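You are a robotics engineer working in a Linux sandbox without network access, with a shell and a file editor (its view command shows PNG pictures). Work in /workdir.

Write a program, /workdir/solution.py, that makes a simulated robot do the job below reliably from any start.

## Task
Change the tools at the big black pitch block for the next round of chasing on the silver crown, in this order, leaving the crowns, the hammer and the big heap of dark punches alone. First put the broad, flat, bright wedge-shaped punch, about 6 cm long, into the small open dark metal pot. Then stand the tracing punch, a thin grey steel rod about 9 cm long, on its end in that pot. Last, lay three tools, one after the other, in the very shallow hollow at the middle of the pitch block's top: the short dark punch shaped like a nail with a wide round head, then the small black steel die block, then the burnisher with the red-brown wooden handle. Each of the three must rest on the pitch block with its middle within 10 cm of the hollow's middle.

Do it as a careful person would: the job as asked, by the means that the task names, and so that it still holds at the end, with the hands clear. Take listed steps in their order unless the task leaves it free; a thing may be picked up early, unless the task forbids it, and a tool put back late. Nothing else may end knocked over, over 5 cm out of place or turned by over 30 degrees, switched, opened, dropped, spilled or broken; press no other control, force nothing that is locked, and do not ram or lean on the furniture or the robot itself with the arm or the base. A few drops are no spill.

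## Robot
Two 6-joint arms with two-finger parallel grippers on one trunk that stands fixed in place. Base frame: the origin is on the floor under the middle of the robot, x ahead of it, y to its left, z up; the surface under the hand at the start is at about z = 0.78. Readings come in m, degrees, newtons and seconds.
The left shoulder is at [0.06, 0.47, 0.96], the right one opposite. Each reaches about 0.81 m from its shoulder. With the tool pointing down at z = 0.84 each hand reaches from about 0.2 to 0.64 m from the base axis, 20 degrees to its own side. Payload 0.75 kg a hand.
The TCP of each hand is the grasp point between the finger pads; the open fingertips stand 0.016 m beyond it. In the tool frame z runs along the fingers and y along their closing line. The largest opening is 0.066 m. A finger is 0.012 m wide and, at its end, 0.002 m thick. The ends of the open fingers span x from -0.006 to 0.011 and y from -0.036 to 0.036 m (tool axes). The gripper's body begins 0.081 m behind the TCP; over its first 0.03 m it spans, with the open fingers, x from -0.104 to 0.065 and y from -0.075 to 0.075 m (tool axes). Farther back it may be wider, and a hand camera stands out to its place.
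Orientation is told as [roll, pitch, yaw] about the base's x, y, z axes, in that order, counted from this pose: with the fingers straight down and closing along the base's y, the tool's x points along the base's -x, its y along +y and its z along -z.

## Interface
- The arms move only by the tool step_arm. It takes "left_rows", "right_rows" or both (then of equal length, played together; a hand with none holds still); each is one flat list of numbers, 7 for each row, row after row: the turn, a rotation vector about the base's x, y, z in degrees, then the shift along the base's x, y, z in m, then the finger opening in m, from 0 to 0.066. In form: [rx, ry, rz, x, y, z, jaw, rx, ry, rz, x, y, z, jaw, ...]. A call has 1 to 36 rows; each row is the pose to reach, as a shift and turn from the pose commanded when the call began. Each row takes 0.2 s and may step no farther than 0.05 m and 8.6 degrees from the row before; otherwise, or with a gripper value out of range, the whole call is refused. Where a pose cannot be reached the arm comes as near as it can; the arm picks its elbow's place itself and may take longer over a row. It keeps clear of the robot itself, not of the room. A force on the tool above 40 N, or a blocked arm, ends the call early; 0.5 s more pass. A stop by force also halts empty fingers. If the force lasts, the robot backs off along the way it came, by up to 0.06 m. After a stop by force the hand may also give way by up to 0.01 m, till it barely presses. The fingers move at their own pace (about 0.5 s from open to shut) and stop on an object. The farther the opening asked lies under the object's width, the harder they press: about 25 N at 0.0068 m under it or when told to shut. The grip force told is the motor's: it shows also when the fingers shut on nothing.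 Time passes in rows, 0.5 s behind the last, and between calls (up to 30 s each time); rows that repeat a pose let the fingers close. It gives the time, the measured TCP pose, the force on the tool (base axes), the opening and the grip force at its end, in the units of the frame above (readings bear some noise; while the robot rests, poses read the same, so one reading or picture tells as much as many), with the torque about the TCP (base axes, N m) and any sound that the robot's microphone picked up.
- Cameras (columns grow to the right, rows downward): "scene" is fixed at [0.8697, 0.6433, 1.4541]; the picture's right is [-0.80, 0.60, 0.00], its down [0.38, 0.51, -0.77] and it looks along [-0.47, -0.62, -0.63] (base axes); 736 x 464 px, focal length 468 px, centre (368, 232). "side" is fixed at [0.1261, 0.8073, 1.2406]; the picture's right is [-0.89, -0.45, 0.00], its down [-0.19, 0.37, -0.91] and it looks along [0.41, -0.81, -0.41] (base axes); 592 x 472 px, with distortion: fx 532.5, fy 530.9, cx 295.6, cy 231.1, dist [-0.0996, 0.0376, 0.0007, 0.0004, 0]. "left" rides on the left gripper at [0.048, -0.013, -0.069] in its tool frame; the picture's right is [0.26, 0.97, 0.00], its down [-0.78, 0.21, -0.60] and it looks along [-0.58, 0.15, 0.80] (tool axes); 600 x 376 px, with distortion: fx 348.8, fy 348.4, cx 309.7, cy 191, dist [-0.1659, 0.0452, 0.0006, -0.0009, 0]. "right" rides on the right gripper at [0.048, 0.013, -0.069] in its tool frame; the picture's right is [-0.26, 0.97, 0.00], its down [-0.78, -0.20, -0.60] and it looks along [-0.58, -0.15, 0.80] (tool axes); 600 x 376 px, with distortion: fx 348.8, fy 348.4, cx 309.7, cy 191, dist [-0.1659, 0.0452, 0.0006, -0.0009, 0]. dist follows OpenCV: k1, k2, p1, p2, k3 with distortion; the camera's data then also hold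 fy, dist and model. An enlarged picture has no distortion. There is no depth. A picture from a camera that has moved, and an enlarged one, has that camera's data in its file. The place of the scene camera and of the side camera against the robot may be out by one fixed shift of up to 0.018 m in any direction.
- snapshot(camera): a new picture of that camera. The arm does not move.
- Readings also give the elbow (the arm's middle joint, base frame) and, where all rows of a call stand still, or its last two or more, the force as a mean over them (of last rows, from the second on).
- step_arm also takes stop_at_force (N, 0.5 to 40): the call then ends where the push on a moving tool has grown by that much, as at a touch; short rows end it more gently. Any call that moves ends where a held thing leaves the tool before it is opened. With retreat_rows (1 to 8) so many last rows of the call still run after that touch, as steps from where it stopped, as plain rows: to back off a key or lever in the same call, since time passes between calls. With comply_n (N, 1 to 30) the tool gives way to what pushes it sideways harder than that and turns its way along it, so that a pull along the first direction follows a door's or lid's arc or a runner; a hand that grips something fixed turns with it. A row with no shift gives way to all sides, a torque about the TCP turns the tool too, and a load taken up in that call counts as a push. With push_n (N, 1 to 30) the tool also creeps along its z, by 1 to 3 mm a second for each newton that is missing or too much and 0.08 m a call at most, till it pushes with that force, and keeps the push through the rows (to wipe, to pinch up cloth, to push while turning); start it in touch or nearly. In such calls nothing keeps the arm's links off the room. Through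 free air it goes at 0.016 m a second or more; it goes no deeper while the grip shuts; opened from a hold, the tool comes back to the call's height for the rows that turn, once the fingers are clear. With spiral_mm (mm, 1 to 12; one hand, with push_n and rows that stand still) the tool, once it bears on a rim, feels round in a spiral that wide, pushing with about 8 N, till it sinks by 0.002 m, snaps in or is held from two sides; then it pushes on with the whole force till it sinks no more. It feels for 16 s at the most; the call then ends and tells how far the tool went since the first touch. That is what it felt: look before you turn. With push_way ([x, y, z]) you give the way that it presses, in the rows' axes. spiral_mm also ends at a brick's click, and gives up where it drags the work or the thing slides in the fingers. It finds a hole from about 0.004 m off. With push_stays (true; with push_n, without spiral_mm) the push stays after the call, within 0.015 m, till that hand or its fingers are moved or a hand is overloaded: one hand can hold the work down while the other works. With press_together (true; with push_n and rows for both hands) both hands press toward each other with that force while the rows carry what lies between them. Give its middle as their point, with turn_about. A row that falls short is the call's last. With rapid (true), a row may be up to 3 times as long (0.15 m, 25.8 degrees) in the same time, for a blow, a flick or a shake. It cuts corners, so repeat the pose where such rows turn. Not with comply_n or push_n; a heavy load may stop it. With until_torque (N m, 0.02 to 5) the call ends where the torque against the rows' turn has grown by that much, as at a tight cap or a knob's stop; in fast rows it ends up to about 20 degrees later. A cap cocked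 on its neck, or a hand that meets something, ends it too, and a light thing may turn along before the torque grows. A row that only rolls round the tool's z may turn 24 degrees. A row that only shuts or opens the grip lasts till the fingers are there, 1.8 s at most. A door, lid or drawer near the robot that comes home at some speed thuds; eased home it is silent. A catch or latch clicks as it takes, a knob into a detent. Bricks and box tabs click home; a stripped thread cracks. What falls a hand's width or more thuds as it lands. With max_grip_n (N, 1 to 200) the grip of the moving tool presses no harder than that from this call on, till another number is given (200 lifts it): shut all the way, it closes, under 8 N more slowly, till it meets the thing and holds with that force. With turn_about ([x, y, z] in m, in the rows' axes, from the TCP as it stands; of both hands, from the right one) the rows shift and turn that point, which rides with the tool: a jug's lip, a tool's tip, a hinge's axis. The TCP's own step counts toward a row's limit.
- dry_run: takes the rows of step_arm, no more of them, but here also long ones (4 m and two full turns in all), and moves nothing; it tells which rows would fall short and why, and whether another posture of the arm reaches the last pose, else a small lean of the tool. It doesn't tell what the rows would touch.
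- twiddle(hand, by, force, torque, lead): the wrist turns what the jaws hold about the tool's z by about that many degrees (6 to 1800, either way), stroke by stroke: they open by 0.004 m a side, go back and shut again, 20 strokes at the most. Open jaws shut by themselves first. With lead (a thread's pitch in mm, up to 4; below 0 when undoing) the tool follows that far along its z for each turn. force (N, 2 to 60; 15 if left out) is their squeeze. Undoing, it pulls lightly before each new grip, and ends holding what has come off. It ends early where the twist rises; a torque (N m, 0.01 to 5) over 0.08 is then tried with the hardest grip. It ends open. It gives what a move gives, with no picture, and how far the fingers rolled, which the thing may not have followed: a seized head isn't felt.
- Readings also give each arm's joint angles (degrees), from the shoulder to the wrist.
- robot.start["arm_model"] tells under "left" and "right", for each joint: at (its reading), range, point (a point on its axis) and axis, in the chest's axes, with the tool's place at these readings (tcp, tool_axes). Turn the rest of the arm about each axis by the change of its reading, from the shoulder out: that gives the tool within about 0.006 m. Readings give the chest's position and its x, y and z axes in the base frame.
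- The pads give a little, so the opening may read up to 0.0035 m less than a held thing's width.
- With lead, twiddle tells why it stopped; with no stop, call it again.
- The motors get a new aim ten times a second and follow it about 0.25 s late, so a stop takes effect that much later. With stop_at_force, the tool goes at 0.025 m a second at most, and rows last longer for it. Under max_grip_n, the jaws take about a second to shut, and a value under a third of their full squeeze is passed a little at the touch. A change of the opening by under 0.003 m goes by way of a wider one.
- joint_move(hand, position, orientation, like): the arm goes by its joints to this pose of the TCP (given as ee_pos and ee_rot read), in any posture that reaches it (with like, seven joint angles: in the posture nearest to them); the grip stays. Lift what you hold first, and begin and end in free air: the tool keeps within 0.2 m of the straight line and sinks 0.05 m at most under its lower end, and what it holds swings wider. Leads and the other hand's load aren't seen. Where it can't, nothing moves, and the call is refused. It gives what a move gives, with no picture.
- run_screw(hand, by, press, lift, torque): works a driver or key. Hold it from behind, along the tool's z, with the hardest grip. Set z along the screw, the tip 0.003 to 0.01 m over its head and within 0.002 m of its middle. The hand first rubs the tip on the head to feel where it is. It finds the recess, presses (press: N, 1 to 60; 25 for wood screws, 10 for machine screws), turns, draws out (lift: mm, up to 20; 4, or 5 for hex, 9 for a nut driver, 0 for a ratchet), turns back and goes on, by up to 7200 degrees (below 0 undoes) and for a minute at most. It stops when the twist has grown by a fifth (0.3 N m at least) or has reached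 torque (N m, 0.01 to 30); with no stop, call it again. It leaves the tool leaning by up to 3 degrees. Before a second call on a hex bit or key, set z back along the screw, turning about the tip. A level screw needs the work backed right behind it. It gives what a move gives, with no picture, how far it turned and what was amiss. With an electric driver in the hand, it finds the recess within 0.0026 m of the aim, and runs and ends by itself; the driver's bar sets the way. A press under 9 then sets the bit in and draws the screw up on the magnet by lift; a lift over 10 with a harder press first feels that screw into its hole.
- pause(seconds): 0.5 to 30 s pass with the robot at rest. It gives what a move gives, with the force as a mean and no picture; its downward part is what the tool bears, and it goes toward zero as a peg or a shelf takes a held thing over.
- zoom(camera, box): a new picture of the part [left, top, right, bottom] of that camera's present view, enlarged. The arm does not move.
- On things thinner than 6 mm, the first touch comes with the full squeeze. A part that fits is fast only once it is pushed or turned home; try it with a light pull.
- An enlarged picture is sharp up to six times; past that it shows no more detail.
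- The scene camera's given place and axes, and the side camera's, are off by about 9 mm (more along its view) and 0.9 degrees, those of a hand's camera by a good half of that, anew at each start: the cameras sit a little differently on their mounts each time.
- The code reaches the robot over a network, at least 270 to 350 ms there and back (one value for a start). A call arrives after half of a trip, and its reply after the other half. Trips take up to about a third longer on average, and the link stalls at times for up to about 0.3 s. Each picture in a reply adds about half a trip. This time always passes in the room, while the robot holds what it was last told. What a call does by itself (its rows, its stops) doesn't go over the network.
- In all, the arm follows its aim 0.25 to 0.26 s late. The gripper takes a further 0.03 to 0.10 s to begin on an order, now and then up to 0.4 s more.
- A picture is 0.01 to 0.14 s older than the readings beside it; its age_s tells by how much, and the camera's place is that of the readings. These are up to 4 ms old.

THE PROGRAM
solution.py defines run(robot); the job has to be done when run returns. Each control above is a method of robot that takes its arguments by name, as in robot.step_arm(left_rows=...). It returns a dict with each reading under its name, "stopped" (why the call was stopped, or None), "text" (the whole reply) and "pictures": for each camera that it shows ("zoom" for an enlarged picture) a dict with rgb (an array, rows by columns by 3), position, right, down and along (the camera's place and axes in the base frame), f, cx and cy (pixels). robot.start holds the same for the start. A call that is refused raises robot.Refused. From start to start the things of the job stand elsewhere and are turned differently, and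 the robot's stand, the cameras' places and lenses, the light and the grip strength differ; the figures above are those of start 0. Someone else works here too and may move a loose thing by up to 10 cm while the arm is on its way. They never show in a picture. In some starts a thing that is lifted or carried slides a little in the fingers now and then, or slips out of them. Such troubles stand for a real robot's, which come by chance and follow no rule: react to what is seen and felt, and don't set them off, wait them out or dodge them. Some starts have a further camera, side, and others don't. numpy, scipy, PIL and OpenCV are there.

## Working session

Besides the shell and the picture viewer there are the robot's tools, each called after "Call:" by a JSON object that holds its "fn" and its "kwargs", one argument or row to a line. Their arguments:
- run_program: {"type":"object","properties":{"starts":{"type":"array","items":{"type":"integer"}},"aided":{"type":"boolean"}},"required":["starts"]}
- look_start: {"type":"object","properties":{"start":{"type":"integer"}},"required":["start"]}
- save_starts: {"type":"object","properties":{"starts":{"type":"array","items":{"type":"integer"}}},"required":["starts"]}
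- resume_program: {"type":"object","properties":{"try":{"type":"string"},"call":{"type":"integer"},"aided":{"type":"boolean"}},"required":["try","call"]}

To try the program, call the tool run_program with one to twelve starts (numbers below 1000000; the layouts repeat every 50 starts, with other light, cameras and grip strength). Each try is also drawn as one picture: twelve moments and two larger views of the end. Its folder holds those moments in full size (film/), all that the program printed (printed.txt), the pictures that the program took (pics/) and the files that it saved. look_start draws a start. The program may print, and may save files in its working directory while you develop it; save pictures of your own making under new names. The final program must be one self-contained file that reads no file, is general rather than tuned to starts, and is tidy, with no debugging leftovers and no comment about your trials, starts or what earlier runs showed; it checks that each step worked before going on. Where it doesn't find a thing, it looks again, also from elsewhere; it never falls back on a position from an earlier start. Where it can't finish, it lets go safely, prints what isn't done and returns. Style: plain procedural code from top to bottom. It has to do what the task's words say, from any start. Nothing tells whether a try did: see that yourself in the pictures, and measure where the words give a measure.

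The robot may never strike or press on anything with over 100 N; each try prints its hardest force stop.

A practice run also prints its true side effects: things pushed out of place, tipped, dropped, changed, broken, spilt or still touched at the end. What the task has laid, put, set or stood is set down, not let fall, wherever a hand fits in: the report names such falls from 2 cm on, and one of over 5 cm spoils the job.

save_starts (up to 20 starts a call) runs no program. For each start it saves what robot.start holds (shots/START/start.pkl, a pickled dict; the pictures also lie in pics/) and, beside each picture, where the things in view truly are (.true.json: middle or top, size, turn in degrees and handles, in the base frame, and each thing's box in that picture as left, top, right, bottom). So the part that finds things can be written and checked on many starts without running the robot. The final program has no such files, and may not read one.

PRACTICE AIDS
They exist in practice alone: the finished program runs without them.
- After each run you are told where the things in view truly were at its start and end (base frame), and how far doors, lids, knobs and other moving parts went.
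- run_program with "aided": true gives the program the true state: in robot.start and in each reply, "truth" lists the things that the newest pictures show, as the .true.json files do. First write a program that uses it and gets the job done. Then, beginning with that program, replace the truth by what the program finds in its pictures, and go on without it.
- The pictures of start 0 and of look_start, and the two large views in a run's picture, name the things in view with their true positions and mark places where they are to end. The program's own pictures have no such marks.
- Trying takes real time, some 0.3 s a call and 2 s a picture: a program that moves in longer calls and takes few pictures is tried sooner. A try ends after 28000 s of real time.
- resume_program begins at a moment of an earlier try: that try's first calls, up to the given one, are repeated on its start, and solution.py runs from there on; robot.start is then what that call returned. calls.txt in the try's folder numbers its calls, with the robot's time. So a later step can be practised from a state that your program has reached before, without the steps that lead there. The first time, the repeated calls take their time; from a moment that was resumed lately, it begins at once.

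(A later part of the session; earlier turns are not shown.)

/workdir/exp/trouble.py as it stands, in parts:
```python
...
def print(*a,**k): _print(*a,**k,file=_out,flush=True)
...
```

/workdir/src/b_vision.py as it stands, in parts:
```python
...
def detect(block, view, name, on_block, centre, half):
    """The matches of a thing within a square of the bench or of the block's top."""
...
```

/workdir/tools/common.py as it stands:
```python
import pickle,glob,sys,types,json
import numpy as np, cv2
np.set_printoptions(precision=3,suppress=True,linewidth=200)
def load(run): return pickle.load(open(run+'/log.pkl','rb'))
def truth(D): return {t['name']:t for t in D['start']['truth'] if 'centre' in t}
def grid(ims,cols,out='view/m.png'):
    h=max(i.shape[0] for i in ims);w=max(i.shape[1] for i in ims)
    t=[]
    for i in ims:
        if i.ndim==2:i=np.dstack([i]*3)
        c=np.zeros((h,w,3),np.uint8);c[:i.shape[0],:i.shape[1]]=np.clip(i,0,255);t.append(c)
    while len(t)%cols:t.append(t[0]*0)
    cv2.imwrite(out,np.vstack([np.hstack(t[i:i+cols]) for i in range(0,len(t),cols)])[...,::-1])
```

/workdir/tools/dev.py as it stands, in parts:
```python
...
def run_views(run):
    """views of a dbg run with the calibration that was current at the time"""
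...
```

```bash
cd /workdir && cat src/a_motion.py src/c_plan.py
```

```text
"""Changes the chasing tools at the pitch block: two punches into the pot, three tools into the hollow."""
from types import SimpleNamespace

import cv2
import numpy as np
from scipy import ndimage
from scipy.optimize import least_squares, minimize
from scipy.spatial import cKDTree
from scipy.spatial.transform import Rotation

UP = np.array([0.0, 0.0, 1.0])
TOOL_DOWN = np.diag([-1.0, 1.0, -1.0])
TOOL_AHEAD = np.array([[0.0, 0.0, 1.0], [0.0, 1.0, 0.0], [-1.0, 0.0, 0.0]])
JOINT_LOW = np.array([-120.0, 12.0, 16.0, -125.0, 14.0, -168.0])
JOINT_HIGH = np.array([120.0, 150.0, 150.0, 125.0, 119.0, 168.0])
JAW_OPEN = 0.066
FINGERTIP = np.array([0.0025, 0.0, 0.016])
FEEL_STEP = 0.0025


# ---------------------------------------------------------------- arms

def turn(names, *degrees):
    """Rotation matrices for turns about the named axes, each about the axis as turned so far."""
    result = np.eye(3)
    for name, angle in zip(names, degrees):
        i = "xyz".index(name)
        j, k = (i + 1) % 3, (i + 2) % 3
        cos, sin = np.cos(np.radians(angle)), np.sin(np.radians(angle))
        step = np.zeros(np.shape(angle) + (3, 3))
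        step[..., i, i], step[..., j, j], step[..., k, k], step[..., k, j], step[..., j, k] = 1, cos, cos, sin, -sin
        result = result @ step
    return result


def turned(axes, vectors):
    return (axes @ np.asarray(vectors)[..., None])[..., 0]


def back(axes):
    return np.swapaxes(axes, -1, -2)


def length(vectors):
    return np.linalg.norm(vectors, axis=-1)


def combinations(*choices):
    return [grid.ravel() for grid in np.meshgrid(*choices, indexing="ij")]


def tool_axes(heading, tilt, roll=0.0):
    """Fingers tilted from straight down toward a heading, then rolled about themselves."""
    return turn("zyz", heading, -np.asarray(tilt), roll) @ TOOL_DOWN


def forward(arm, q):
    """TCP and tool axes for the angles q = (heading, upper arm's rise, elbow's bend, forearm roll, wrist pitch, roll)."""
    upper = turn("zy", q[..., 0], -q[..., 1])
    fore = upper @ turn("y", q[..., 2])
    axes = fore @ turn("xyx", q[..., 3], q[..., 4], q[..., 5]) @ TOOL_AHEAD
    return arm.shoulder + arm.links[0] * upper[..., 0] + arm.links[1] * fore[..., 0] + arm.links[2] * axes[..., 2], axes


def inverse(arm, pos, axes):
    """The angles that reach these poses with the elbow up and the wrist bent down."""
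    upper, fore, hand = arm.links
    wrist = pos - hand * axes[..., 2] - arm.shoulder
    span = length(wrist)
    heading = np.degrees(np.arctan2(wrist[..., 1], wrist[..., 0]))
    bend = np.arccos(np.clip((span ** 2 - upper ** 2 - fore ** 2) / (2 * upper * fore), -1, 1))
    rise = np.degrees(np.arcsin(wrist[..., 2] / span) + np.arctan2(fore * np.sin(bend), upper + fore * np.cos(bend)))
    bend = np.degrees(bend)
    m = back(turn("zy", heading, bend - rise)) @ axes @ TOOL_AHEAD.T
    wrist_angles = np.degrees([np.arctan2(m[..., 1, 0], -m[..., 2, 0]), np.arccos(np.clip(m[..., 0, 0], -1, 1)),
                               np.arctan2(m[..., 0, 1], m[..., 0, 2])])
    return np.stack([heading, rise, bend, *wrist_angles], -1)


def joint_margin(q):
    return np.minimum(q - JOINT_LOW, JOINT_HIGH - q).min(-1)


def make_arm(robot, name):
    """An arm's state. Its errors are six joint offsets, then the turn and the shift of its camera; calibrate finds them."""
    model, pic = robot.start["arm_model"][name], robot.start["pictures"][name]
    shoulder, elbow, wrist = (np.array(model["point"][i]) for i in (1, 3, 5))
    arm = SimpleNamespace(robot=robot, name=name, side=1 if name == "left" else -1, shoulder=shoulder + robot.start["chest position"],
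                          links=length([elbow - shoulder, wrist - elbow, model["tcp"] - wrist]), errors=np.zeros(12),
                          jaw=JAW_OPEN, held=None)
    read_arm(arm, robot.start)
    arm.camera_axes = arm.axes.T @ np.array([pic["right"], pic["down"], pic["along"]]).T
    arm.camera_told = arm.axes.T @ (pic["position"] - arm.pos)
    arm.camera_pos = arm.camera_told
    command_present_pose(arm)
    return arm


def read_arm(arm, reply):
    axes = turn("zyx", *reply[arm.name + "_ee_rot"][::-1]) @ TOOL_DOWN
    arm.told = inverse(arm, np.array(reply[arm.name + "_ee_pos"]), axes)
    arm.width = reply[arm.name + "_grip_width"]
    arm.push = reply[arm.name + "_ft_force"][2]
    correct_arm(arm)


def correct_arm(arm):
    arm.q = arm.told + arm.errors[:6]
    arm.pos, arm.axes = forward(arm, arm.q)


def command(arm, control, **arguments):
    """Makes a call that moves an arm, and takes its readings. Returns what cut it short, or None."""
    try:
        reply = control(**arguments)
    except arm.robot.Refused as refusal:
        return str(refusal) or "refused"
    read_arm(arm, reply)
    return reply["stopped"] or next((key for key in reply if "out of reach" in key), None)


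def command_present_pose(arm):
    """Rows count from the pose last commanded, so that pose has to be a known one."""
    arm.sent = arm.told.copy()
    pos, axes = forward(arm, arm.sent)
    angles = Rotation.from_matrix(axes @ TOOL_DOWN).as_euler("xyz", degrees=True)
    command(arm, arm.robot.joint_move, hand=arm.name, position=pos.tolist(), orientation=angles.tolist())


def send(arm, aims, jaw):
    """Plays joint aims as rows. Returns whether all of them ran."""
    for first in range(0, len(aims), 36):
        part = aims[first:first + 36]
        (pos, axes), (from_pos, from_axes) = forward(arm, part), forward(arm, arm.sent)
        spin = Rotation.from_matrix(axes @ from_axes.T).as_rotvec(degrees=True)
        rows = np.c_[spin, pos - from_pos, np.full(len(pos), jaw)]
        trouble = command(arm, arm.robot.step_arm, **{arm.name + "_rows": rows.ravel().tolist()})
        arm.jaw, arm.sent = jaw, part[-1]
        if trouble:
            print("The %s arm stopped: %s" % (arm.name, trouble))
            command_present_pose(arm)
            return False
    return True


def friction_lead(arm, q, way):
    """How far each joint's aim must lie ahead of it for it to move the given way, in degrees."""
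    reach = length((forward(arm, q)[0] - arm.shoulder)[:2])
    return np.where(way > 0, [0.14, 0.05 + 4.3 * reach, 0.0, 0.15, 0.3, 0.15], [-0.14, reach - 0.4, -0.75, -0.25, -0.45, -0.15])


def follow(arm, path, jaw=None, step=0.035):
    """Runs through joint angles in rows of at most one step, making up for the joints' friction."""
    aims, at = [arm.sent], arm.q
    for q in path:
        moving = np.abs(q - at) > 0.1
        aims.append(np.where(moving, q - arm.errors[:6] + friction_lead(arm, q, q - at), aims[-1]))
        at = np.where(moving, q, at)
    aims = np.array(aims)
    pos, axes = forward(arm, aims)
    spin = np.degrees(Rotation.from_matrix(axes[1:] @ back(axes[:-1])).magnitude())
    cost = np.max([length(np.diff(pos, axis=0)) / step, spin / 7.0, np.abs(np.diff(aims, axis=0)).max(1) / 9.0], 0)
    time = np.r_[0, np.cumsum(cost + 1e-6)]
    ticks = np.linspace(0, time[-1], int(time[-1]) + 2)[1:]
    rows = np.array([np.interp(ticks, time, aims[:, j]) for j in range(6)]).T
    return send(arm, np.r_[rows, rows[-1:]], arm.jaw if jaw is None else jaw)


def go_straight(arm, pos, axes, jaw=None, step=0.02):
    share = np.linspace(0, 1, 11)[1:, None]
    spin = Rotation.from_matrix(axes @ arm.axes.T).as_rotvec()
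    path = inverse(arm, arm.pos + share * (pos - arm.pos), Rotation.from_rotvec(share * spin).as_matrix() @ arm.axes)
    return follow(arm, np.clip(path, JOINT_LOW - 4, JOINT_HIGH + 4), jaw, step)


def set_jaw(arm, jaw):
    return send(arm, np.array([arm.sent] * 4), jaw)


def feel_down(arm, pos, axes, above, beyond):
    """Lowers the tool in small steps till it bears on something near a pose, and eases off. Returns whether it does.

    The shoulder does the lowering and no joint turns back, so friction stays the same and a halt means a touch.
    """
    goal, wrist = inverse(arm, pos, axes), pos - arm.links[2] * axes[:, 2] - arm.shoulder
    swing = wrist * wrist[2] - UP * (wrist @ wrist)
    step = inverse(arm, pos - FEEL_STEP * swing / swing[2], axes) - goal
    run_up = goal - np.outer(above / FEEL_STEP + np.arange(3, -1, -1), step)
    if not (go_straight(arm, *forward(arm, run_up[0]), step=0.012) and follow(arm, run_up[1:], step=0.012)):
        return False
    heights, pushes = [arm.pos[2] - pos[2]], [arm.push]
    while heights[-1] > -beyond:
        if not send(arm, (arm.sent + step)[None], arm.jaw):
            return abs(arm.pos[2] - pos[2]) < 2 * FEEL_STEP
        heights.append(arm.pos[2] - pos[2])
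        pushes.append(arm.push)
        halted = len(heights) > 3 and heights[-4] - heights[-1] < 0.0015
        if halted or (pushes[-1] - np.median(pushes[:-1]) > 6 and heights[-2] - heights[-1] < 0.001):
            lost = np.sum(1 + np.diff(heights[-4:]) / FEEL_STEP)
            send(arm, (arm.sent - (lost + 1) * step)[None], arm.jaw)
            return heights[-1] < above + 2 * FEEL_STEP
    return False


# ---------------------------------------------------------------- room for the hand

HAND_BODY = np.transpose(combinations([-0.104, -0.05, 0.01, 0.065], [-0.075, -0.025, 0.025, 0.075], [-0.081, -0.15]))
HAND_BODY = np.r_[HAND_BODY, [[0.052, 0, -0.06]]]


def fingertip_corners(jaw):
    return FINGERTIP + np.transpose(combinations([-0.005, 0.005], [-jaw / 2 - 0.002, jaw / 2 + 0.002], [0]))


def carried(pos, axes, points):
    """Points that ride with the tool, in the base frame."""
    return pos[..., None, :] + points @ back(axes)


def held_points(held):
    return held.pos + surface_points(held.name) @ held.axes.T


def hand_points(arm):
    """The outermost points of a hand and its load, in the tool frame."""
    return np.r_[HAND_BODY, fingertip_corners(JAW_OPEN), held_points(arm.held) if arm.held else np.zeros((0, 3))]


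def surface_points(name):
    rings = SHAPES[name]
    if name == "burnisher":
        rings = np.r_[rings, [rings[-1] * (0, 0.2, 0.2) + (0.078, 0, -0.005)]]
    steps = [np.linspace(a, b, int(length(a[0] - b[0]) / 0.008) + 2) for a, b in zip(rings[:-1, ::2], rings[1:, ::2])]
    return np.concatenate(steps).reshape(-1, 3)


def headroom(job, points):
    """How far the lowest of some points stays above the block, the pot with its punches, and flat things on the bench."""
    if job.block is None:
        return points[..., 2].min(-1) - 0.87
    roof = np.where(inside_block(job.block, points) > -0.012, 0.859, 0.802)
    if "pot" in job.things:
        roof = np.where(length(points[..., :2] - job.things["pot"].pose[:2]) < 0.055, 0.865, roof)
    return (points[..., 2] - roof).min(-1)


def obstacles(job, near, but):
    """Points on the block's sides and on the loose things around a place."""
    angles = np.arange(0, 360, 2.0)
    radii = np.interp(angles, np.linspace(0, 360, len(BLOCK_RADII)), BLOCK_RADII)[:, None] - BLOCK_INSETS[:4]
    clouds = [placed(turn("z", angles)[:, None, :, 0] * radii[..., None] + BLOCK_LEVELS[:4, None] * UP, job.block).reshape(-1, 3), job.specks]
    clouds += [placed(surface_points(name), thing.pose) for name, thing in job.things.items() if name != but]
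    clouds += [job.things["pot"].pose[:3] + stance.points for stance in job.potted.values()]
    points = np.concatenate(clouds)
    return points[length(points - near) < 0.2]


def hand_gap(pos, axes, jaw, points):
    """How far the fingers and the hand's body stay from obstacle points."""
    x, y, z = np.moveaxis((points - pos[..., None, :]) @ axes, -1, 0)
    behind = FINGERTIP[2] - z
    outside = lambda *sides: length(np.maximum(np.stack(sides, -1), 0)) + np.minimum(np.max(sides, 0), 0)
    fingers = outside(-behind, np.abs(x - FINGERTIP[0]) - 0.005 - 0.25 * behind, np.abs(y) - jaw / 2 - 0.002 - 0.45 * behind, behind - 0.1)
    body = outside(z + 0.081, x - 0.065, -0.104 - x, np.abs(y) - 0.075, -0.25 - z)
    return np.minimum(fingers, body - 0.005).min(-1, initial=1.0)


def shortfall(value, wanted, least):
    """A cost that is nil from the wanted value up, 1 at the least one, and endless below it."""
    return np.where(value < least, np.inf, (np.maximum(wanted - value, 0) / (wanted - least)) ** 2)


def reach_cost(arm, *poses):
    """The cost of some poses that follow each other closely: joints need room, and a stretched arm reads false forces."""
    qs = np.array([inverse(arm, pos, axes) for pos, axes in poses])
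    cost = shortfall(joint_margin(qs).min(0), 14, 0) + 3 * shortfall(qs[..., 2].min(0), 42, JOINT_LOW[2])
    return np.where(np.ptp(qs, axis=0).max(-1) < 90, cost, np.inf)


def hand_cost(job, pos, axes, jaw, points):
    return (3 * shortfall(hand_gap(pos, axes, jaw, points), 0.018, 0.002)
            + shortfall(headroom(job, carried(pos, axes, HAND_BODY)), 0.02, 0.002))


def cheapest(costs, count):
    order = np.argsort(costs)[:count]
    return order[np.isfinite(costs[order])]


def travel(job, arm, pos, axes, jaw=None):
    """Goes up, across and down to a pose, as high as the hand and its load need."""
    points, share = hand_points(arm), np.linspace(0, 1, 31)[:, None]

    def upright(at, at_axes):
        lift = np.clip(0.88 - carried(at, at_axes, points)[:, 2].min(), 0, 0.11)
        return np.clip(inverse(arm, at + share[::5] * lift * UP, at_axes), JOINT_LOW - 4, JOINT_HIGH + 4)

    rise, sink = upright(arm.pos, arm.axes), upright(pos, axes)[::-1]
    for bump in range(0, 33, 2):
        across = rise[-1] + share * (sink[0] - rise[-1]) + np.sin(np.pi * share) * [0, bump, 0, 0, 0, 0]
        room = headroom(job, carried(*forward(arm, across), points))
        if room.min() >= min(room[0], room[-1], 0.025) - 0.003:
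            break
    return follow(arm, np.r_[rise[1:], across[1:], sink[1:]], jaw, 0.025 if arm.held else 0.04)


def park(job, arm):
    """Takes an arm to its own side, clear of the bench and of the other arm."""
    pos = arm.shoulder + (0.27, -0.03 * arm.side, 0.08)
    if length(arm.pos - pos) > 0.03:
        travel(job, arm, pos, tool_axes(0, 10))


def free_way(job, arm):
    park(job, job.arms[arm is job.arms[0]])


def facing(arm, target, distance, axes, loaded):
    """The TCP from which the camera sees a target between the open fingers, or clear above loaded ones."""
    sight = (-0.28, 0.07 * arm.side, 0.96) if loaded else (-0.45, 0.12 * arm.side, 0.885)
    return target - axes @ (distance * np.array(sight) + arm.camera_pos)


def viewpoint(job, arm, target, distance, roll=None):
    """The cost and the pose of the best place from which the hand's camera looks steeply at a target."""
    outward = np.degrees(np.arctan2(*(target - arm.shoulder)[1::-1]))
    heading, tilt, rolls = combinations(outward + np.arange(-60, 61, 20), np.arange(-20, 56, 7.5), np.arange(-160, 181, 20))
    axes = tool_axes(heading, tilt, rolls)
    pos = facing(arm, target, distance, axes, arm.held)
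    q, steepness = inverse(arm, pos, axes), (pos + axes @ arm.camera_pos - target)[:, 2] / distance
    cost = (5 * (1 - steepness) + np.abs(q - arm.q).max(-1) / 150 + shortfall(joint_margin(q), 12, 0)
            + shortfall(headroom(job, carried(pos, axes, hand_points(arm))), 0.04, 0.02)
            + shortfall(length(pos[:, :2]), 0.33, 0.27) + (0 if roll is None else np.abs(q[:, 5] - roll) / 25))
    best = np.argmin(cost)
    return cost[best], pos[best], axes[best]


def look_at(job, arm, target, distance, roll=None):
    """Takes a view of a target, from farther off where there is no room. Returns None if it is out of reach."""
    for farther in (0, 0.06, 0.14):
        cost, pos, axes = viewpoint(job, arm, np.array(target), distance + farther, roll)
        if np.isfinite(cost):
            free_way(job, arm)
            travel(job, arm, pos, axes, None if arm.held else JAW_OPEN)
            return take_view(arm)
    return None
```

```bash
cd /workdir && cat src/b_vision.py
```

```text
# ---------------------------------------------------------------- shapes

BENCH = 0.78
HOLLOW = 0.843
BLOCK_TOP = 0.851
POT_RADIUS, POT_HEIGHT, POT_DEPTH = 0.031, 0.055, 0.051
ROUND = [(1, 0.2), (0.85, 0.57), (0.57, 0.85), (0.2, 1)]
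SQUARE = [(1, 0.65), (0.75, 1)]
BLOCK_RADII = np.array([201, 200, 196, 194, 196, 200, 206, 215, 226, 240, 259, 274, 270, 254, 245, 243, 246, 254, 262,
                        274, 290, 304, 308, 301, 290, 276, 264, 238, 208, 196, 199, 207, 207, 206, 205, 204, 201]) / 1000
BLOCK_INSETS, BLOCK_LEVELS = np.array([0, 0.0005, 0.005, 0.016, 0.034, 0.06]), np.array([BENCH, 0.803, 0.815, 0.83, 0.841, BLOCK_TOP])


def loft(sections, corners, droop=0.0):
    """A lying tool's surface as rings of points, from (place along it, half width, half height) in mm; its tip is at +x."""
    ring = np.array([(a * y, b * z) for y, z in corners for a in (-1, 1) for b in (-1, 1)])
    rings = np.array([np.c_[np.full(len(ring), x), ring * (w, h)] for x, w, h in sections]) / 1000
    return rings @ turn("y", droop).T


def pot_rings():
    """The pot's outside about the middle of its rim."""
    rim = turn("z", np.arange(0, 360, 10))[:, :, 0] * (POT_RADIUS + 0.002)
    return np.array([rim, rim - POT_HEIGHT * UP])


def block_rings():
    """The pitch block as upright sections that run outward from the middle of its hollow."""
    radii = np.c_[BLOCK_RADII[:, None] - BLOCK_INSETS, np.zeros(len(BLOCK_RADII))]
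    spokes = turn("z", np.linspace(0, 360, len(BLOCK_RADII)))[:, None, :, 0]
    return spokes * radii[..., None] + np.r_[BLOCK_LEVELS, HOLLOW][:, None] * UP


SHAPES = {
    "pot": pot_rings(),
    "broad punch": loft([(-31, 6, 2.5), (-29, 9.5, 4.5), (-27, 7.5, 3), (-3, 6.8, 3), (12, 8.6, 2), (31, 9.3, 0.7)], SQUARE, 2),
    "tracing punch": loft([(-40, 3, 2.5), (-38, 5.3, 4.5), (-35, 4, 3), (15, 3.9, 3), (40, 3, 1)], SQUARE, 2),
    "nail punch": loft([(-14.5, 2, 2), (-12.8, 5.5, 5.5), (-10.5, 7.6, 7.6), (-7.5, 3.5, 3.5), (5, 3.5, 3.5), (14.5, 1.7, 1.7)], ROUND, 12),
    "die block": loft([(-11.5, 8.3, 6.8), (-10.3, 9.5, 8), (10.3, 9.5, 8), (11.5, 8.3, 6.8)], SQUARE),
    "burnisher": loft([(-78.5, 5, 5), (-73, 10, 10), (-48, 10, 10), (2, 7, 7)], ROUND, 3),
}
# Weights of the logarithms of red, green and blue that tell a thing from the pitch.
TINTS = {"broad punch": (-8, 18, -10), "tracing punch": (-8, 18, -10), "nail punch": (3, 7, -10), "die block": (4, 8, -12),
         "burnisher": (2.5, -2.5, 0)}


def placed(rings, pose):
    """Points of a shape at pose = (x, y, z, yaw)."""
    return rings @ turn("z", pose[3]).T + pose[:3]


def inside_block(block, points):
    """How far points lie inside the block's outline, seen from above; below zero outside it."""
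    offset = points[..., :2] - block[:2]
    angle = np.degrees(np.arctan2(offset[..., 1], offset[..., 0])) - block[3]
    return np.interp(angle % 360, np.linspace(0, 360, len(BLOCK_RADII)), BLOCK_RADII) - length(offset)


def in_hollow(block, points):
    return (np.abs((points[..., :2] - block[:2]) @ turn("z", block[3])[:2, :2]) < (0.045, 0.085)).all(-1)


def ground(block, points):
    """The height of the bench or the block under points."""
    if block is None:
        return np.full(points.shape[:-1], BENCH)
    return np.where(in_hollow(block, points), HOLLOW, np.interp(inside_block(block, points), BLOCK_INSETS, BLOCK_LEVELS))


# ---------------------------------------------------------------- pictures

def take_view(arm):
    return make_view(arm, arm.robot.snapshot(camera=arm.name)["pictures"][arm.name])


def make_view(arm, pic):
    """A hand camera's picture with the joint readings that go with it."""
    axes = np.array([pic["right"], pic["down"], pic["along"]]).T @ arm.camera_axes.T
    view = SimpleNamespace(arm=arm, told=inverse(arm, pic["position"] - axes @ arm.camera_told, axes), jaw=arm.width,
                           rgb=pic["rgb"].astype(np.float32), dist=np.array(pic["dist"]) * [1, 1, 0, 0, 0],
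                           matrix=np.array([[pic["f"], 0, pic["cx"] - 0.5], [0, pic["fy"], pic["cy"] - 0.5], [0, 0, 1]]))
    correct_view(view)
    return view


def camera_pose(arm, told, errors):
    pos, axes = forward(arm, told + errors[:6])
    return pos + axes @ (arm.camera_pos + errors[9:] / 1000), axes @ turn("xyz", *errors[6:9]) @ arm.camera_axes


def correct_view(view):
    """Brings a view's camera pose up to date with the calibration, and masks the fingers out."""
    view.pos, view.axes = camera_pose(view.arm, view.told, view.arm.errors)
    pos, axes = forward(view.arm, view.told + view.arm.errors[:6])
    hidden = sum(fill(project(view, pos + finger_rings(view.jaw, side) @ axes.T), view.rgb.shape[:2]) for side in (-1, 1))
    view.clear = 1 - cv2.dilate((hidden > 0).astype(np.float32), disc(6))


def finger_rings(jaw, side):
    return FINGERTIP + np.array([[(x * (0.005 + 0.25 * b), side * (jaw / 2 + y * (0.002 + 0.45 * b)), -b) for x in (-1, 1) for y in (0, 1)]
                                 for b in np.arange(0, 0.075, 0.01)])


def project(view, points):
    """Pixels of points; those behind or far beside the camera land outside the picture."""
    local = (points - view.pos) @ view.axes
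    flat = np.clip(local[..., :2] / np.maximum(local[..., 2:], 1e-6), -3, 3)
    r2 = np.minimum((flat ** 2).sum(-1, keepdims=True), 2.0)
    return flat * (1 + view.dist[0] * r2 + view.dist[1] * r2 ** 2) * np.diag(view.matrix)[:2] + view.matrix[:2, 2]


def onto(view, points, z):
    """Where the camera's lines of sight through these points meet a level plane."""
    return view.pos[:2] + (points[..., :2] - view.pos[:2]) * (z - view.pos[2]) / (points[..., 2:] - view.pos[2])


def sample(view, image, points, beyond=0.0):
    return cv2.remap(image, project(view, points).astype(np.float32), None, cv2.INTER_LINEAR, borderValue=beyond)


def level_grid(centre, half, z, cell):
    steps = np.arange(-half, half, cell)
    return np.stack(np.broadcast_arrays(centre[0] + steps, centre[1] + steps[:, None], z), -1)


def disc(radius):
    size = 2 * max(int(round(radius)), 1) + 1
    return cv2.getStructuringElement(cv2.MORPH_ELLIPSE, (size, size))


def fill(rings, size):
    """The silhouette of a shape whose rings are given in pixels."""
    fine = (np.clip(rings, -3000, 3000) * 2 + 0.5) * 16
    canvas = np.zeros(np.multiply(size, 2), np.uint8)
    for pair in np.concatenate([fine[:-1], fine[1:]], 1).astype(np.int32):
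        cv2.fillConvexPoly(canvas, cv2.convexHull(pair), 255, cv2.LINE_8, 4)
    return cv2.resize(canvas, tuple(size[::-1]), interpolation=cv2.INTER_AREA).astype(np.float32) / 255


def lightness(view):
    """Brightness as a share of the bench's."""
    grey = view.rgb.mean(-1)
    return grey / max(float(np.percentile(grey, 95)), 140.0)


def cue(view, name, on_block):
    """How much each pixel looks like the thing: the tint of its steel or wood, or plain darkness against the bench."""
    if on_block or name == "burnisher":
        return np.log(view.rgb + 8) @ np.float32(TINTS[name])
    grey = view.rgb.mean(-1) + 8
    return -np.log(np.maximum(grey, 0.3 * cv2.GaussianBlur(cv2.dilate(grey, np.ones((41, 41))), (0, 0), 10))) / 0.7


def bare(block, view, on_block):
    """Which pixels show the block's top, or else may show the bench."""
    if block is None:
        return view.clear > 0.99
    covered = fill(project(view, placed(block_rings(), block)), view.clear.shape)
    return view.clear * (cv2.erode(covered, disc(6)) if on_block else 1 - cv2.dilate(covered, disc(4))) > 0.99


def likeness(shape, image):
    """The correlation of a silhouette with a cue, lessened where the cue's contrast is faint."""
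    if len(shape) < 20:
        return 0.0
    shape, image = shape - shape.mean(), image - image.mean()
    return float(shape @ image / (np.sqrt((shape @ shape) * (image @ image + 0.012 * len(image))) + 1e-9))


def fit_silhouette(view, image, shape_at, start, steps, cost=lambda values: 0.0):
    """Varies the values that place a shape till it covers the cue best.

    The result tells the likeness, the values, the share of the shape's place that is in sight, and the likeness
    over wider surroundings, which is low where the match is only a piece of something larger.
    """
    points = shape_at(start)
    band = min(0.005 * view.matrix[0, 0] / length(points.mean((0, 1)) - view.pos), 12)
    pixels = project(view, points).reshape(-1, 2)
    low = np.clip(pixels.min(0) - 3 * band - 4, -40, 700).astype(int)
    size = (np.clip(pixels.max(0) + 3 * band + 4, -39, 701).astype(int) - low)[::-1]
    image = cv2.warpAffine(image, np.c_[np.eye(2), -low], tuple(size[::-1].tolist()), flags=cv2.INTER_NEAREST, borderValue=np.nan)
    clear = np.isfinite(image)
    draw = lambda values: fill(project(view, shape_at(values)) - low, size)
    around = lambda shape, width: cv2.dilate(shape, disc(width)) > 0.5
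    near = around(draw(start), band) & clear
    result = minimize(lambda values: cost(values) - likeness(draw(values)[near], image[near]), start, method="Nelder-Mead",
                      options=dict(initial_simplex=np.r_[[start], start + steps], maxfev=25 * len(start), xatol=1, fatol=4e-4))
    shape = draw(result.x)
    wide = around(shape, 2.5 * band) & clear
    return SimpleNamespace(score=-result.fun, pose=result.x, seen=clear[around(shape, band / 2)].sum() / max(around(shape, band / 2).sum(), 1),
                           alone=likeness(shape[wide], image[wide]), view=view)


def likely_poses(view, image, rings, grid, count):
    """The best matches of a lying shape's silhouette on a level grid, over all yaws."""
    plan = sample(view, image, grid, np.nan)
    weight = (np.isfinite(plan) & (length(grid - view.pos) < 0.6)).astype(np.float32)
    if weight.sum() < 50:
        return []
    plan, cell, middle = np.nan_to_num(plan - np.nanmean(plan)) * weight, grid[0, 1, 0] - grid[0, 0, 0], np.median(grid[weight > 0], 0)
    offset = (rings[..., 0].max() + rings[..., 0].min()) / 2 * np.array([1, 0, 0])
    best, yaws = np.zeros_like(plan), np.zeros_like(plan)
    for yaw in np.arange(0, 180, min(0.8 / np.ptp(rings[..., 0]), 30)):
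        outline = (onto(view, placed(rings - offset, np.r_[middle, yaw]), middle[2]) - middle[:2]) / cell
        half = int(min(np.abs(outline).max(), 70) + 0.005 / cell) + 1
        shape = fill(outline + half, (2 * half + 1,) * 2)
        near = cv2.dilate((shape > 0.3).astype(np.float32), disc(0.005 / cell))
        count_near, count_in, sum_near, sum_in, squares = (
            cv2.filter2D(a, -1, b, borderType=cv2.BORDER_CONSTANT) + 1e-3
            for a, b in ((weight, near), (weight, shape), (plan, near), (plan, shape), (plan * plan, near)))
        spread = (count_in - count_in ** 2 / count_near) * (squares - sum_near ** 2 / count_near + 0.012 * count_near)
        score = (sum_in - count_in * sum_near / count_near) / np.sqrt(np.maximum(spread, 1e-3))
        score = np.where((count_in > 0.7 * shape.sum()) & (count_near > 0.6 * near.sum()), score * (count_near / near.sum()) ** 0.5, 0)
        yaws, best = np.where(score > best, yaw, yaws), np.maximum(score, best)
    peaks = np.argwhere((best == ndimage.maximum_filter(best, int(0.8 * np.ptp(rings[..., 0]) / cell))) & (best > 0.35))
    peaks = sorted(map(tuple, peaks), key=lambda peak: -best[peak])[:count]
    return [[np.r_[grid[peak] - turn("z", yaw) @ offset, yaw] for yaw in (yaws[peak], yaws[peak] + 180)] for peak in peaks]


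def fit_lying(view, image, name, starts):
    """Fits a lying thing from the better of some starting poses."""
    rings, z = SHAPES[name], starts[0][2]

    def refine(pose):
        steps = np.array([[0.002, 0, 0, 0], [0, 0.002, 0, 0], [*(pose[:3] - view.pos) * 0.03, 0], [0, 0, 0, 0.25 / np.ptp(rings[..., 0])]])
        return fit_silhouette(view, image, lambda p: placed(rings, p), pose, steps, lambda p: (max(abs(p[2] - z) - 0.014, 0) / 0.03) ** 2)

    return refine(max(map(refine, starts), key=lambda match: match.score).pose)


def fit_rim(view, middle):
    """Fits the inner edge of the pot's rim. Returns the share of it that was found, and its middle."""
    spokes = turn("z", np.arange(0, 360, 4))[:, :, 0]
    light = cv2.GaussianBlur(np.log(view.rgb.mean(-1) + 10), (0, 0), 0.6)
    z = middle[2]
    for reach in (0.006, 0.004, 0.003):
        points = middle + spokes[:, None] * (POT_RADIUS + np.arange(-reach, reach, 0.0002))[:, None]
        rise = ndimage.gaussian_filter1d(sample(view, light, points), 1.5, axis=1, order=1, mode="nearest")
        first = np.argmax((rise > 0.55 * rise.max(1, keepdims=True)) & (rise >= np.roll(rise, -1, 1)), 1)
        seen = (sample(view, view.clear, points).min(1) > 0.99) & (rise.max(1) > 0.012)
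        if seen.sum() < 15:
            return 0.0, middle
        edge = points[np.arange(len(spokes)), first][seen]
        misses = lambda m: length(onto(view, edge, m[2]) - m[:2]) - POT_RADIUS
        middle = least_squares(lambda m: np.r_[misses(m), (m[2] - z) * 0.02], middle, loss="cauchy", f_scale=0.0004).x
    return np.sum(np.abs(misses(middle)) < 0.0009) / len(spokes), middle


def detect(block, view, name, on_block, centre, half):
    """The matches of a thing within a square of the bench or of the block's top."""
    rings, wide = SHAPES[name], half > 0.08
    z = (BLOCK_TOP if on_block else BENCH) - rings[..., 2].min()
    grid = level_grid(centre, half + 0.6 * np.ptp(rings[..., 0]), z, 0.002 if wide else 0.0012)
    image = np.where(bare(block, view, on_block), cue(view, name, on_block), np.float32("nan"))
    matches = []
    for starts in likely_poses(view, image, rings, grid, 4 if wide else 2):
        if name == "die block":
            starts[1][3] -= 90
        match = fit_lying(view, image, name, starts[:1] if name == "pot" else starts)
        if name == "pot" and match.score > 0.5:
            rims = [fit_rim(view, middle) for middle in (match.pose[:3], starts[0][:3], np.r_[centre[:2], z])]
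            match.alone, match.pose[:3] = max(rims, key=lambda rim: rim[0])
        matches.append(match)
    return matches


def find_fingertips(arm, views):
    """Places the camera against the fingertips, which are the pixels that stay dark in all of the open hand's views."""
    grey = np.max([view.rgb.mean(-1) for view in views], 0)
    pixels = np.stack(np.indices(grey.shape)[::-1], -1).reshape(-1, 1, 2).astype(np.float32)
    flat = cv2.undistortPoints(pixels, views[0].matrix, views[0].dist).reshape(grey.shape + (2,))
    sight = np.dstack([flat, np.ones_like(grey)]) @ arm.camera_axes.T
    sight /= sight[..., 2:]
    labels, _ = ndimage.label(grey < 0.55 * np.percentile(grey, 85))
    tips = []
    for side, corner in ((-1, labels[-100:, :100]), (1, labels[-100:, -100:])):
        finger = sight[labels == np.bincount(corner.ravel(), minlength=2)[1:].argmax() + 1]
        tips.append(finger[np.argmax(finger[:, 0] - 0.5 * side * finger[:, 1])])
    found = FINGERTIP + (0.005, 0, 0) - np.mean(tips, 0) * views[0].jaw / max(tips[1][1] - tips[0][1], 0.01)
    if length(found - arm.camera_told) < 0.014:
        arm.camera_pos = found
    for view in views:
        correct_view(view)


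def find_block(views, block=None):
    """Fits the block's outline to the dark parts of the views. Returns the middle of its hollow and its yaw as a pose."""
    darks = [np.tanh((0.55 - lightness(view)) * 8) for view in views]
    if block is None:
        grid, around = level_grid((0.55, 0), 0.6, 0.81, 0.006), level_grid((0, 0), 0.363, 0.81, 0.006)
        weights = [sample(view, view.clear, grid) / length(grid - view.pos) ** 4 for view in views]
        plan = sum(sample(view, dark, grid) * w for view, dark, w in zip(views, darks, weights)) / (sum(weights) + 2)
        matches = []
        for yaw in range(0, 360, 6):
            inside = inside_block(np.array([0, 0, 0, yaw]), around)
            score = cv2.filter2D(plan, -1, np.sign(inside) * (np.abs(inside) < 0.03), borderType=cv2.BORDER_CONSTANT)
            matches.append((score.max(), *grid.reshape(-1, 3)[score.argmax(), :2], 0, yaw))
        block = np.array(max(matches)[1:])
    rings = block_rings()
    for band in (12, 6):
        draw = lambda view, pose: fill(project(view, placed(rings, pose)) / 2, np.array(view.clear.shape) // 2)
        edges = [(cv2.morphologyEx(draw(view, block), cv2.MORPH_GRADIENT, disc(band)) > 0.5) & (view.clear[::2, ::2] > 0) for view in views]
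        misfit = lambda p: -sum(draw(view, np.insert(p, 2, 0))[edge] @ dark[::2, ::2][edge] for view, edge, dark in zip(views, edges, darks))
        start = np.delete(block, 2)
        block = np.insert(minimize(misfit, start, method="Nelder-Mead", options=dict(
            initial_simplex=np.r_[[start], start + np.diag([0.006, 0.006, 2])], maxfev=60)).x, 2, 0)
    return block


def find_specks(block, views):
    """Points of the small bright things that lie in and around the hollow."""
    grid = level_grid(block, 0.1, HOLLOW, 0.001)
    shine = [cv2.dilate(cv2.morphologyEx(sample(view, np.log(view.rgb[..., :2].mean(-1) + 20), grid), cv2.MORPH_TOPHAT, disc(5)), disc(3))
             for view in views]
    shine = np.ma.masked_array(shine, [sample(view, view.clear, grid) < 0.99 for view in views])
    return grid[(np.ma.median(shine, 0).filled(0) > 0.58) & in_hollow(block, grid)][::8]
```

```bash
cd /workdir && cat tools/dev.py tools/surv.py tools/trouble.sh tools/build.sh exp/trouble.py; ls runs/028_start211 runs/028_start211/pics | head -80; cat runs/028_start211/trace.txt | tail -70
```

```text
import sys;sys.path.insert(0,'tools')
from common import *
import time
for f in sorted(glob.glob('src/*.py')): exec(open(f).read())
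NAMES={'pot':'punch pot','broad punch':'broad punch','tracing punch':'tracing punch','nail punch':'doming punch','die block':'steel die block','burnisher':'burnisher'}
class Fake:
    def __init__(s,start): s.start=start
    def joint_move(s,**k): return s.start
def old_views(run):
    D=load(run);rb=Fake(D['start']);arms={h:make_arm(rb,h) for h in('left','right')}
    V=[]
    for l in D['log']:
        if l['kind']=='snap':
            v=make_view(arms[l['h']],l['pic']);v.tag=l['tag'];V.append(v)
    T=truth(D);hol=np.array([t['top'] for t in D['start']['truth'] if t['name']=='pitch block hollow'][0])
    return arms,V,T,hol
def outline(im,m,col=(255,0,0)):
    cs,_=cv2.findContours((m>.5).astype(np.uint8),cv2.RETR_LIST,cv2.CHAIN_APPROX_NONE);im=np.ascontiguousarray(np.clip(im,0,255).astype(np.uint8));cv2.drawContours(im,cs,-1,col,1);return im
def run_views(run):
    """views of a dbg run with the calibration that was current at the time"""
    D=load('runs/'+run);rb=Fake(D['start']);V={}
    for l in D['log']:
        if l['kind']=='snap' and not l.get('zoom') and l['h'] in('left','right'):
            arm=make_arm(rb,l['h']);a=l['arms'].get(l['h'])
            if a: arm.errors,arm.width,arm.camera_pos,arm.held=a['errors'],a['width'],a['camera_pos'],a['held']
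            v=make_view(arm,l['pic']);v.truth={t['name']:t for t in l['truth'] or [] if 'centre' in t};v.tag=l['tag'];V[int(l['tag'])]=v
    hol=[t['top'] for t in D['start'].get('truth',[]) if t['name']=='pitch block hollow']
    return V,(np.r_[hol[0][:2],0,0] if hol else None),D
import sys;sys.path.insert(0,'tools')
from dev import *
V,block,D=run_views(sys.argv[1]);ns=list(map(int,sys.argv[2:]))
ims=[]
for n in (ns or sorted(V)[:18]):
    v=V[n];im=np.ascontiguousarray(np.clip(v.rgb,0,255).astype(np.uint8));cv2.putText(im,'%d %s'%(n,v.arm.name),(3,20),0,.7,(255,0,0),2);ims.append(im)
print(sorted(V))
grid(ims,3)
#!/bin/bash
cd /workdir; tools/build.sh trouble; echo "MODES=dict(move=$1,drop=$2)" >> solution.py
#!/bin/bash
cd /workdir; cat src/*.py > solution.py
[ -n "$1" ] && cat exp/$1.py >> solution.py
python -c "import ast;ast.parse(open('solution.py').read())" && wc -l solution.py


# ======== dev wrapper
import pickle,time,functools,traceback
_run=run
_out=open('trace.txt','w');_print=print
def print(*a,**k): _print(*a,**k,file=_out,flush=True)
_N={'pot':'punch pot','broad punch':'broad punch','tracing punch':'tracing punch','nail punch':'doming punch','die block':'steel die block','burnisher':'burnisher'}
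_log=[];_S=SimpleNamespace(n=0,clock=0,truth={},depth=0,job=None)
def _f(v): return np.array2string(np.asarray(v,float),precision=1,suppress_small=True,max_line_width=300)
def _mm(p): return _f(np.r_[np.array(p[:3])*1000,p[3:]])
def _trace(name,show=lambda r,*a,**k:''):
    fn=globals()[name]
    @functools.wraps(fn)
    def w(*a,**k):
        t=time.process_time();_S.depth+=1
        try: r=fn(*a,**k)
        finally: _S.depth-=1
        try: s=show(r,*a,**k)
        except Exception as e: s='ERR %r'%e
        print('#%3d t%5.0f %s%s -> %s %s (cpu %.1f)'%(_S.n,_S.clock,' '*_S.depth,name,r if isinstance(r,(bool,np.bool_,str)) or r is None else 'obj',s,time.process_time()-t));return r
    globals()[name]=w
def _thing(job,name):
    if name not in job.things: return name+' unknown'
    th=job.things[name];s='%s %s sc %s'%(name,_mm(th.pose),' '.join('%.2f'%x.score for x in th.sightings[-3:]))
    t=_S.truth.get(_N[name])
    return s+_true(name)
def _true(name):
    t=_S.truth.get(_N[name])
    return ' | true %s y%.0f t%.0f #%d'%(_mm(t['centre']),t['yaw'],t.get('tilt',0),t['n']) if t else ''
def _held(arm):
    if not arm.held: return ''
    h=arm.held;w=arm.axes@h.axes[:,0]
    return ' held %s y%.0f t%.0f'%(_mm(arm.pos+arm.axes@h.pos),np.degrees(np.arctan2(w[1],w[0])),-np.degrees(np.arcsin(w[2])))+_true(h.name)
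def _inhand(r):
    for a in _S.job.arms:
        t=a.held and _S.truth.get(_N[a.held.name])
        if t and t['n']==_S.n:
            p,ax=forward(a,inverse(a,np.array(r[a.name+'_ee_pos']),turn('zyx',*r[a.name+'_ee_rot'][::-1])@TOOL_DOWN)+a.errors[:6])
            c=(t['centre']-p)@ax*1000;o=getattr(a.held,'mon',None)
            if o is None or length(c-o)>3.5: print('   INHAND',a.held.name,'#%d'%_S.n,_f(c),'believed',_f(a.held.pos*1000),'w %.1f'%(r[a.name+'_grip_width']*1000),'' if o is None else 'SLID');a.held.mon=c
def _ax(axes):
    z=axes[:,2];return 'tilt %.0f head %.0f y.z %.2f x.z %.2f'%(np.degrees(np.arccos(-z[2])),np.degrees(np.arctan2(z[1],z[0])),axes[2,1],axes[2,0])
def run(robot):
    class W:
        start=robot.start;Refused=robot.Refused
        def __getattr__(s,k):
            fn=getattr(robot,k)
            def call(**kw):
                r=fn(**kw);_S.n+=1;_S.clock=r.get('clock',_S.clock)
                for t in r.get('truth') or []:
                    if 'centre' in t:
                        o=_S.truth.get(t['name']);busy=[_N[a.held.name] for a in (_S.job.arms if _S.job else []) if a.held]
                        if o and t['name'] in _N.values() and t['name'] not in busy and length(np.subtract(t['centre'],o['centre']))>0.009: print('   MOVED',t['name'],'#%d-%d'%(o['n'],_S.n),_mm(o['centre']),_mm(t['centre']),'yaw',o['yaw'],t['yaw'],'tilt',o.get('tilt'),t.get('tilt'))
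                        _S.truth[t['name']]=dict(t,n=_S.n)
                if k=='step_arm' and _S.job: _inhand(r)
                if k in('snapshot','zoom'):
                    _log.append(dict(kind='snap',h=kw['camera'],pic=r['pictures'][kw['camera'] if k=='snapshot' else 'zoom'],tag=str(_S.n),truth=r.get('truth'),zoom=k=='zoom',
                        arms={a.name:dict(errors=a.errors.copy(),width=a.width,camera_pos=a.camera_pos,held=a.held) for a in (_S.job.arms if _S.job else [])}))
                else:
                    _log.append(dict(kind=k,n=_S.n,r={a:b for a,b in r.items() if a not in('pictures',)}))
                    if r.get('stopped'): print('   STOP',_S.n,r['stopped'])
                    if 'sound' in r['text'] or 'hear' in r['text']: print('   SOUND',_S.n,[l for l in r['text'].split('\n') if 'sound' in l or 'hear' in l])
                return r
            return call
    def sv(r,job):
        return '\n'+'\n'.join('      '+_thing(job,n) for n in job.things)+'\n      block %s specks %d errors %s %s'%(_mm(job.block),len(job.specks),_f(job.arms[0].errors),_f(job.arms[1].errors))
    _sv=survey
    def sv2(job): _S.job=job;return _sv(job)
    globals()['survey']=sv2
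    _trace('survey',sv)
    _trace('see',lambda r,job,view,name,*a:_thing(job,name))
    _trace('lies_still',lambda r,job,view,name,*a:_thing(job,name))
    _trace('search',lambda r,job,name,*a:_thing(job,name))
    _trace('plan_pick',lambda r,job,name,*a:'%s %s cost %.1f %s'%(name,r.arm.name,r.cost,_ax(r.axes)))
    _trace('feel_down',lambda r,arm,pos,axes,*a:'aim %s miss %s %s'%(_mm(pos),_mm(arm.pos-pos),_ax(axes))+_held(arm))
    _trace('grasp',lambda r,job,arm,name,*a:'%s w %.1f'%(name,arm.width*1000)+_held(arm))
    _trace('carry',lambda r,job,arm,pos,*a:'aim %s miss %s w %.1f'%(_mm(pos),_mm(arm.pos-pos),arm.width*1000)+_held(arm))
    for n in TRACE:
        if n in globals(): _trace(n)
    if 'STEPS' in globals():
        for i,st in STEPS.items(): STEPS[i]=tuple(globals().get(x.__name__,x) for x in st)
    try: _run(W())
    except Exception: _print('CRASH',traceback.format_exc().split(chr(10))[-2]);print(traceback.format_exc())
    finally:
        pickle.dump(dict(log=_log,start={k:v for k,v in robot.start.items() if k!='text'}),open('log.pkl','wb'))
        print('FINAL',' ; '.join(n[:5]+_true(n) for n in _N))
        print('END clock',_S.clock,'calls',_S.n,'cpu %.0f'%time.process_time())
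TRACE=['put_in_pot','lay_in_hollow','let_go','head_shows']
# ======== simulated troubles: MODE is chosen by the caller of build
MODES=dict(move=None,drop=None)
_rng=np.random.default_rng();_done=set()
def _once(*k):
    if k in _done: return False
    _done.add(k);return True
def _shift(job,name,far=(.03,.1)):
    th=job.things[name]
    for _ in range(200):
        d=_rng.uniform(*far)*turn('z',_rng.uniform(0,360))[:,0];p=th.pose[:3]+d
        ins,was=inside_block(job.block,p),inside_block(job.block,th.pose[:3])
        if (ins>.07 if was>0 else ins<-.06) and p[0]>job.block[0]-.24 and p[1]<job.block[1]+.43 and p[0]<job.block[0]+.22 and all(length(p[:2]-t.pose[:2])>.06 for n,t in job.things.items() if n!=name): break
    job.things[name]=SimpleNamespace(name=name,sightings=[],pose=np.r_[p,th.pose[3]+_rng.uniform(-25,25)]);print('   SIM moved',name,_mm(d));return d
_pu,_gr,_ls,_bp,_fo,_ca=pick_up,grasp,lies_still,bring_to_pot,follow,carry
def pick_up(job,name,pp):
    if MODES['move']==0 and _once('m',name) and name in job.things: _shift(job,name)
    return _pu(job,name,pp)
def grasp(job,arm,name,*a):
    if MODES['move']==1 and _once('m',name): _shift(job,name)
    return _gr(job,arm,name,*a)
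def lies_still(job,view,name):
    r=_ls(job,view,name)
    if MODES['move']==2 and _once('m',name): _shift(job,name);return True
    return r
def bring_to_pot(job,arm):
    if MODES['move'] in(0,1) and _once('pot',arm.held.name): _shift(job,'pot')
    p=_bp(job,arm)
    if p and MODES['move']==2 and _once('pot',arm.held.name): p.pos=p.pos+_shift(job,'pot',(.06,.1))
    return p
def follow(arm,path,jaw=None,step=0.035):
    if arm.held and MODES['drop'] is not None and len(path)>30 and _once('d',arm.held.name):
        k=max(int(len(path)*_rng.uniform(*MODES['drop'])),1);_fo(arm,path[:k],jaw,step);print('   SIM drop',arm.held.name,_mm(arm.pos));set_jaw(arm,.05);set_jaw(arm,0.);return False
    return _fo(arm,path,jaw,step)
runs/028_start211:
calls.txt
film
film.png
log.pkl
pics
printed.txt
solution.py
trace.txt

runs/028_start211/pics:
000_left.json
000_left.png
000_right.json
000_right.png
000_scene.json
000_scene.png
000_side.json
000_side.png
006_right.json
006_right.png
008_right.json
008_right.png
011_right.json
011_right.png
013_right.json
013_right.png
017_right.json
017_right.png
020_right.json
020_right.png
022_right.json
022_right.png
025_right.json
025_right.png
027_right.json
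027_right.png
032_left.json
032_left.png
034_left.json
034_left.png
037_left.json
037_left.png
039_left.json
039_left.png
043_left.json
043_left.png
045_left.json
045_left.png
048_left.json
048_left.png
051_left.json
051_left.png
053_left.json
053_left.png
057_left.json
057_left.png
061_left.json
061_left.png
063_left.json
063_left.png
066_left.json
066_left.png
068_left.json
068_left.png
071_left.json
071_left.png
075_right.json
075_right.png
077_right.json
077_right.png
081_left.json
081_left.png
084_left.json
084_left.png
087_right.json
087_right.png
090_right.json
090_right.png
093_left.json
# 42 t   87 survey -> None 
      burnisher [ 494.8 -396.7  787.5  176.1] sc 0.90 0.88 0.83 | true [ 495. -398.  788.] y177 t3 #42
      pot [747.9 408.4 835.5  56.5] sc 0.79 0.77 | true [750. 406. 807.] y85 t0 #42
      nail punch [517.1 318.7 784.9  62.2] sc 0.80 0.79 0.78 | true [519. 316. 785.] y68 t12 #42
      die block [416.4 325.9 787.6   4.7] sc 0.87 0.85 0.85 | true [416. 325. 788.] y-87 t0 #42
      broad punch [478.9  79.8 853.  -87.5] sc 0.86 0.85 0.82 | true [480.  80. 854.] y-90 t2 #42
      tracing punch [440.2 -39.1 852.2 -89.6] sc 0.82 0.76 0.65 | true [440. -40. 854.] y-90 t2 #42
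      block [553.8  21.8   0.   -0.4] specks 16 errors [ 1.  -0.2 -0.5 -2.5  1.4  5.8  0.2  0.3  0.1  0.3 -0.   0. ] [ 1.1 -0.1  0.1 -2.4 -0.9  2.2  0.2  0.5  0.1  0.2 -0.1  0.3] (cpu 52.2)
   SIM moved broad punch [ 17.9 -61.3   0. ]
# 42 t   87 plan_pick -> obj broad punch left cost 1.3 tilt 30 head -100 y.z 0.00 x.z -0.50 (cpu 0.1)
# 44 t  121 see -> False broad punch [ 496.8   18.5  853.  -100. ] sc  | true [480.  80. 854.] y-90 t2 #44 (cpu 0.4)
# 80 t  238 search -> False broad punch unknown (cpu 18.7)
Not done: broad punch, tracing punch, nail punch, die block, burnisher
FINAL pot | true [750. 406. 807.] y85 t0 #81 ; broad | true [480.  80. 854.] y-90 t2 #81 ; traci | true [440. -40. 854.] y-90 t2 #81 ; nail  | true [519. 316. 785.] y68 t12 #81 ; die b | true [416. 325. 788.] y-87 t0 #81 ; burni | true [ 495. -398.  788.] y177 t3 #81
END clock 241.9 calls 81 cpu 72
```

```bash
cd /workdir && cat > /tmp/s1.py <<'E'
import sys;sys.path.insert(0,'tools')
from dev import *
V,block,D=run_views('028_start211')
print(sorted(V))
block=np.array([.5538,.0218,0,-.4])
job=SimpleNamespace(block=block,things={},potted={})
for n in [k for k in sorted(V) if k>43][:5]:
    v=V[n]
    for ob in (True,):
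        ms=detect(block,v,'broad punch',ob,(.4968,.0185),.2)
        print(n,[(np.round(m.pose,3).tolist(),round(m.score,2),round(m.seen,2),round(m.alone,2)) for m in ms])
E
python /tmp/s1.py; python tools/surv.py 028_start211 44 47 49 52 54 57 2>&1 | tail -3
```

```text
[5, 7, 9, 11, 14, 16, 18, 20, 22, 25, 27, 29, 31, 34, 36, 38, 40, 42, 44, 47, 49, 51, 53, 55, 58, 60, 63, 65, 68, 70, 73, 75, 78, 80]
44 [([0.477, 0.078, 0.855, 270.939], np.float64(0.8), np.float64(0.78), 0.77), ([0.44, -0.035, 0.84, 273.832], np.float64(0.57), np.float64(1.0), 0.53), ([0.489, 0.14, 0.839, 337.202], np.float64(0.37), np.float64(1.0), 0.42), ([0.606, -0.062, 0.844, 279.871], np.float64(0.36), np.float64(1.0), 0.35)]
47 [([0.479, 0.08, 0.854, 270.653], np.float64(0.79), np.float64(1.0), 0.8), ([0.438, -0.036, 0.84, 274.268], np.float64(0.48), np.float64(1.0), 0.44), ([0.39, 0.137, 0.848, 111.72], np.float64(0.49), np.float64(0.74), 0.48), ([0.423, -0.085, 0.847, 48.821], np.float64(0.38), np.float64(1.0), 0.4)]
49 [([0.479, 0.08, 0.853, 270.673], np.float64(0.66), np.float64(1.0), 0.68), ([0.333, 0.018, 0.841, 46.83], np.float64(0.48), np.float64(0.76), 0.57), ([0.344, 0.065, 0.842, 37.177], np.float64(0.45), np.float64(0.7), 0.44), ([0.416, 0.011, 0.849, 339.965], np.float64(0.47), np.float64(0.62), 0.58)]
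51 [([0.479, 0.079, 0.85, 270.036], np.float64(0.86), np.float64(1.0), 0.83), ([0.443, -0.039, 0.839, 266.463], np.float64(0.55), np.float64(0.9), 0.58), ([0.497, -0.121, 0.84, 117.791], np.float64(0.46), np.float64(1.0), 0.42), ([0.353, -0.071, 0.859, 273.378], np.float64(0.36), np.float64(1.0), 0.36)]
53 [([0.48, 0.079, 0.847, 269.61], np.float64(0.89), np.float64(1.0), 0.88), ([0.661, 0.139, 0.845, 87.13], np.float64(0.57), np.float64(0.75), 0.6), ([0.328, 0.018, 0.844, 207.16], np.float64(0.51), np.float64(0.79), 0.53), ([0.388, 0.137, 0.84, 114.767], np.float64(0.47), np.float64(0.96), 0.49)]
    v=V[n];im=np.ascontiguousarray(np.clip(v.rgb,0,255).astype(np.uint8));cv2.putText(im,'%d %s'%(n,v.arm.name),(3,20),0,.7,(255,0,0),2);ims.append(im)
      ~^^^
KeyError: 52
```

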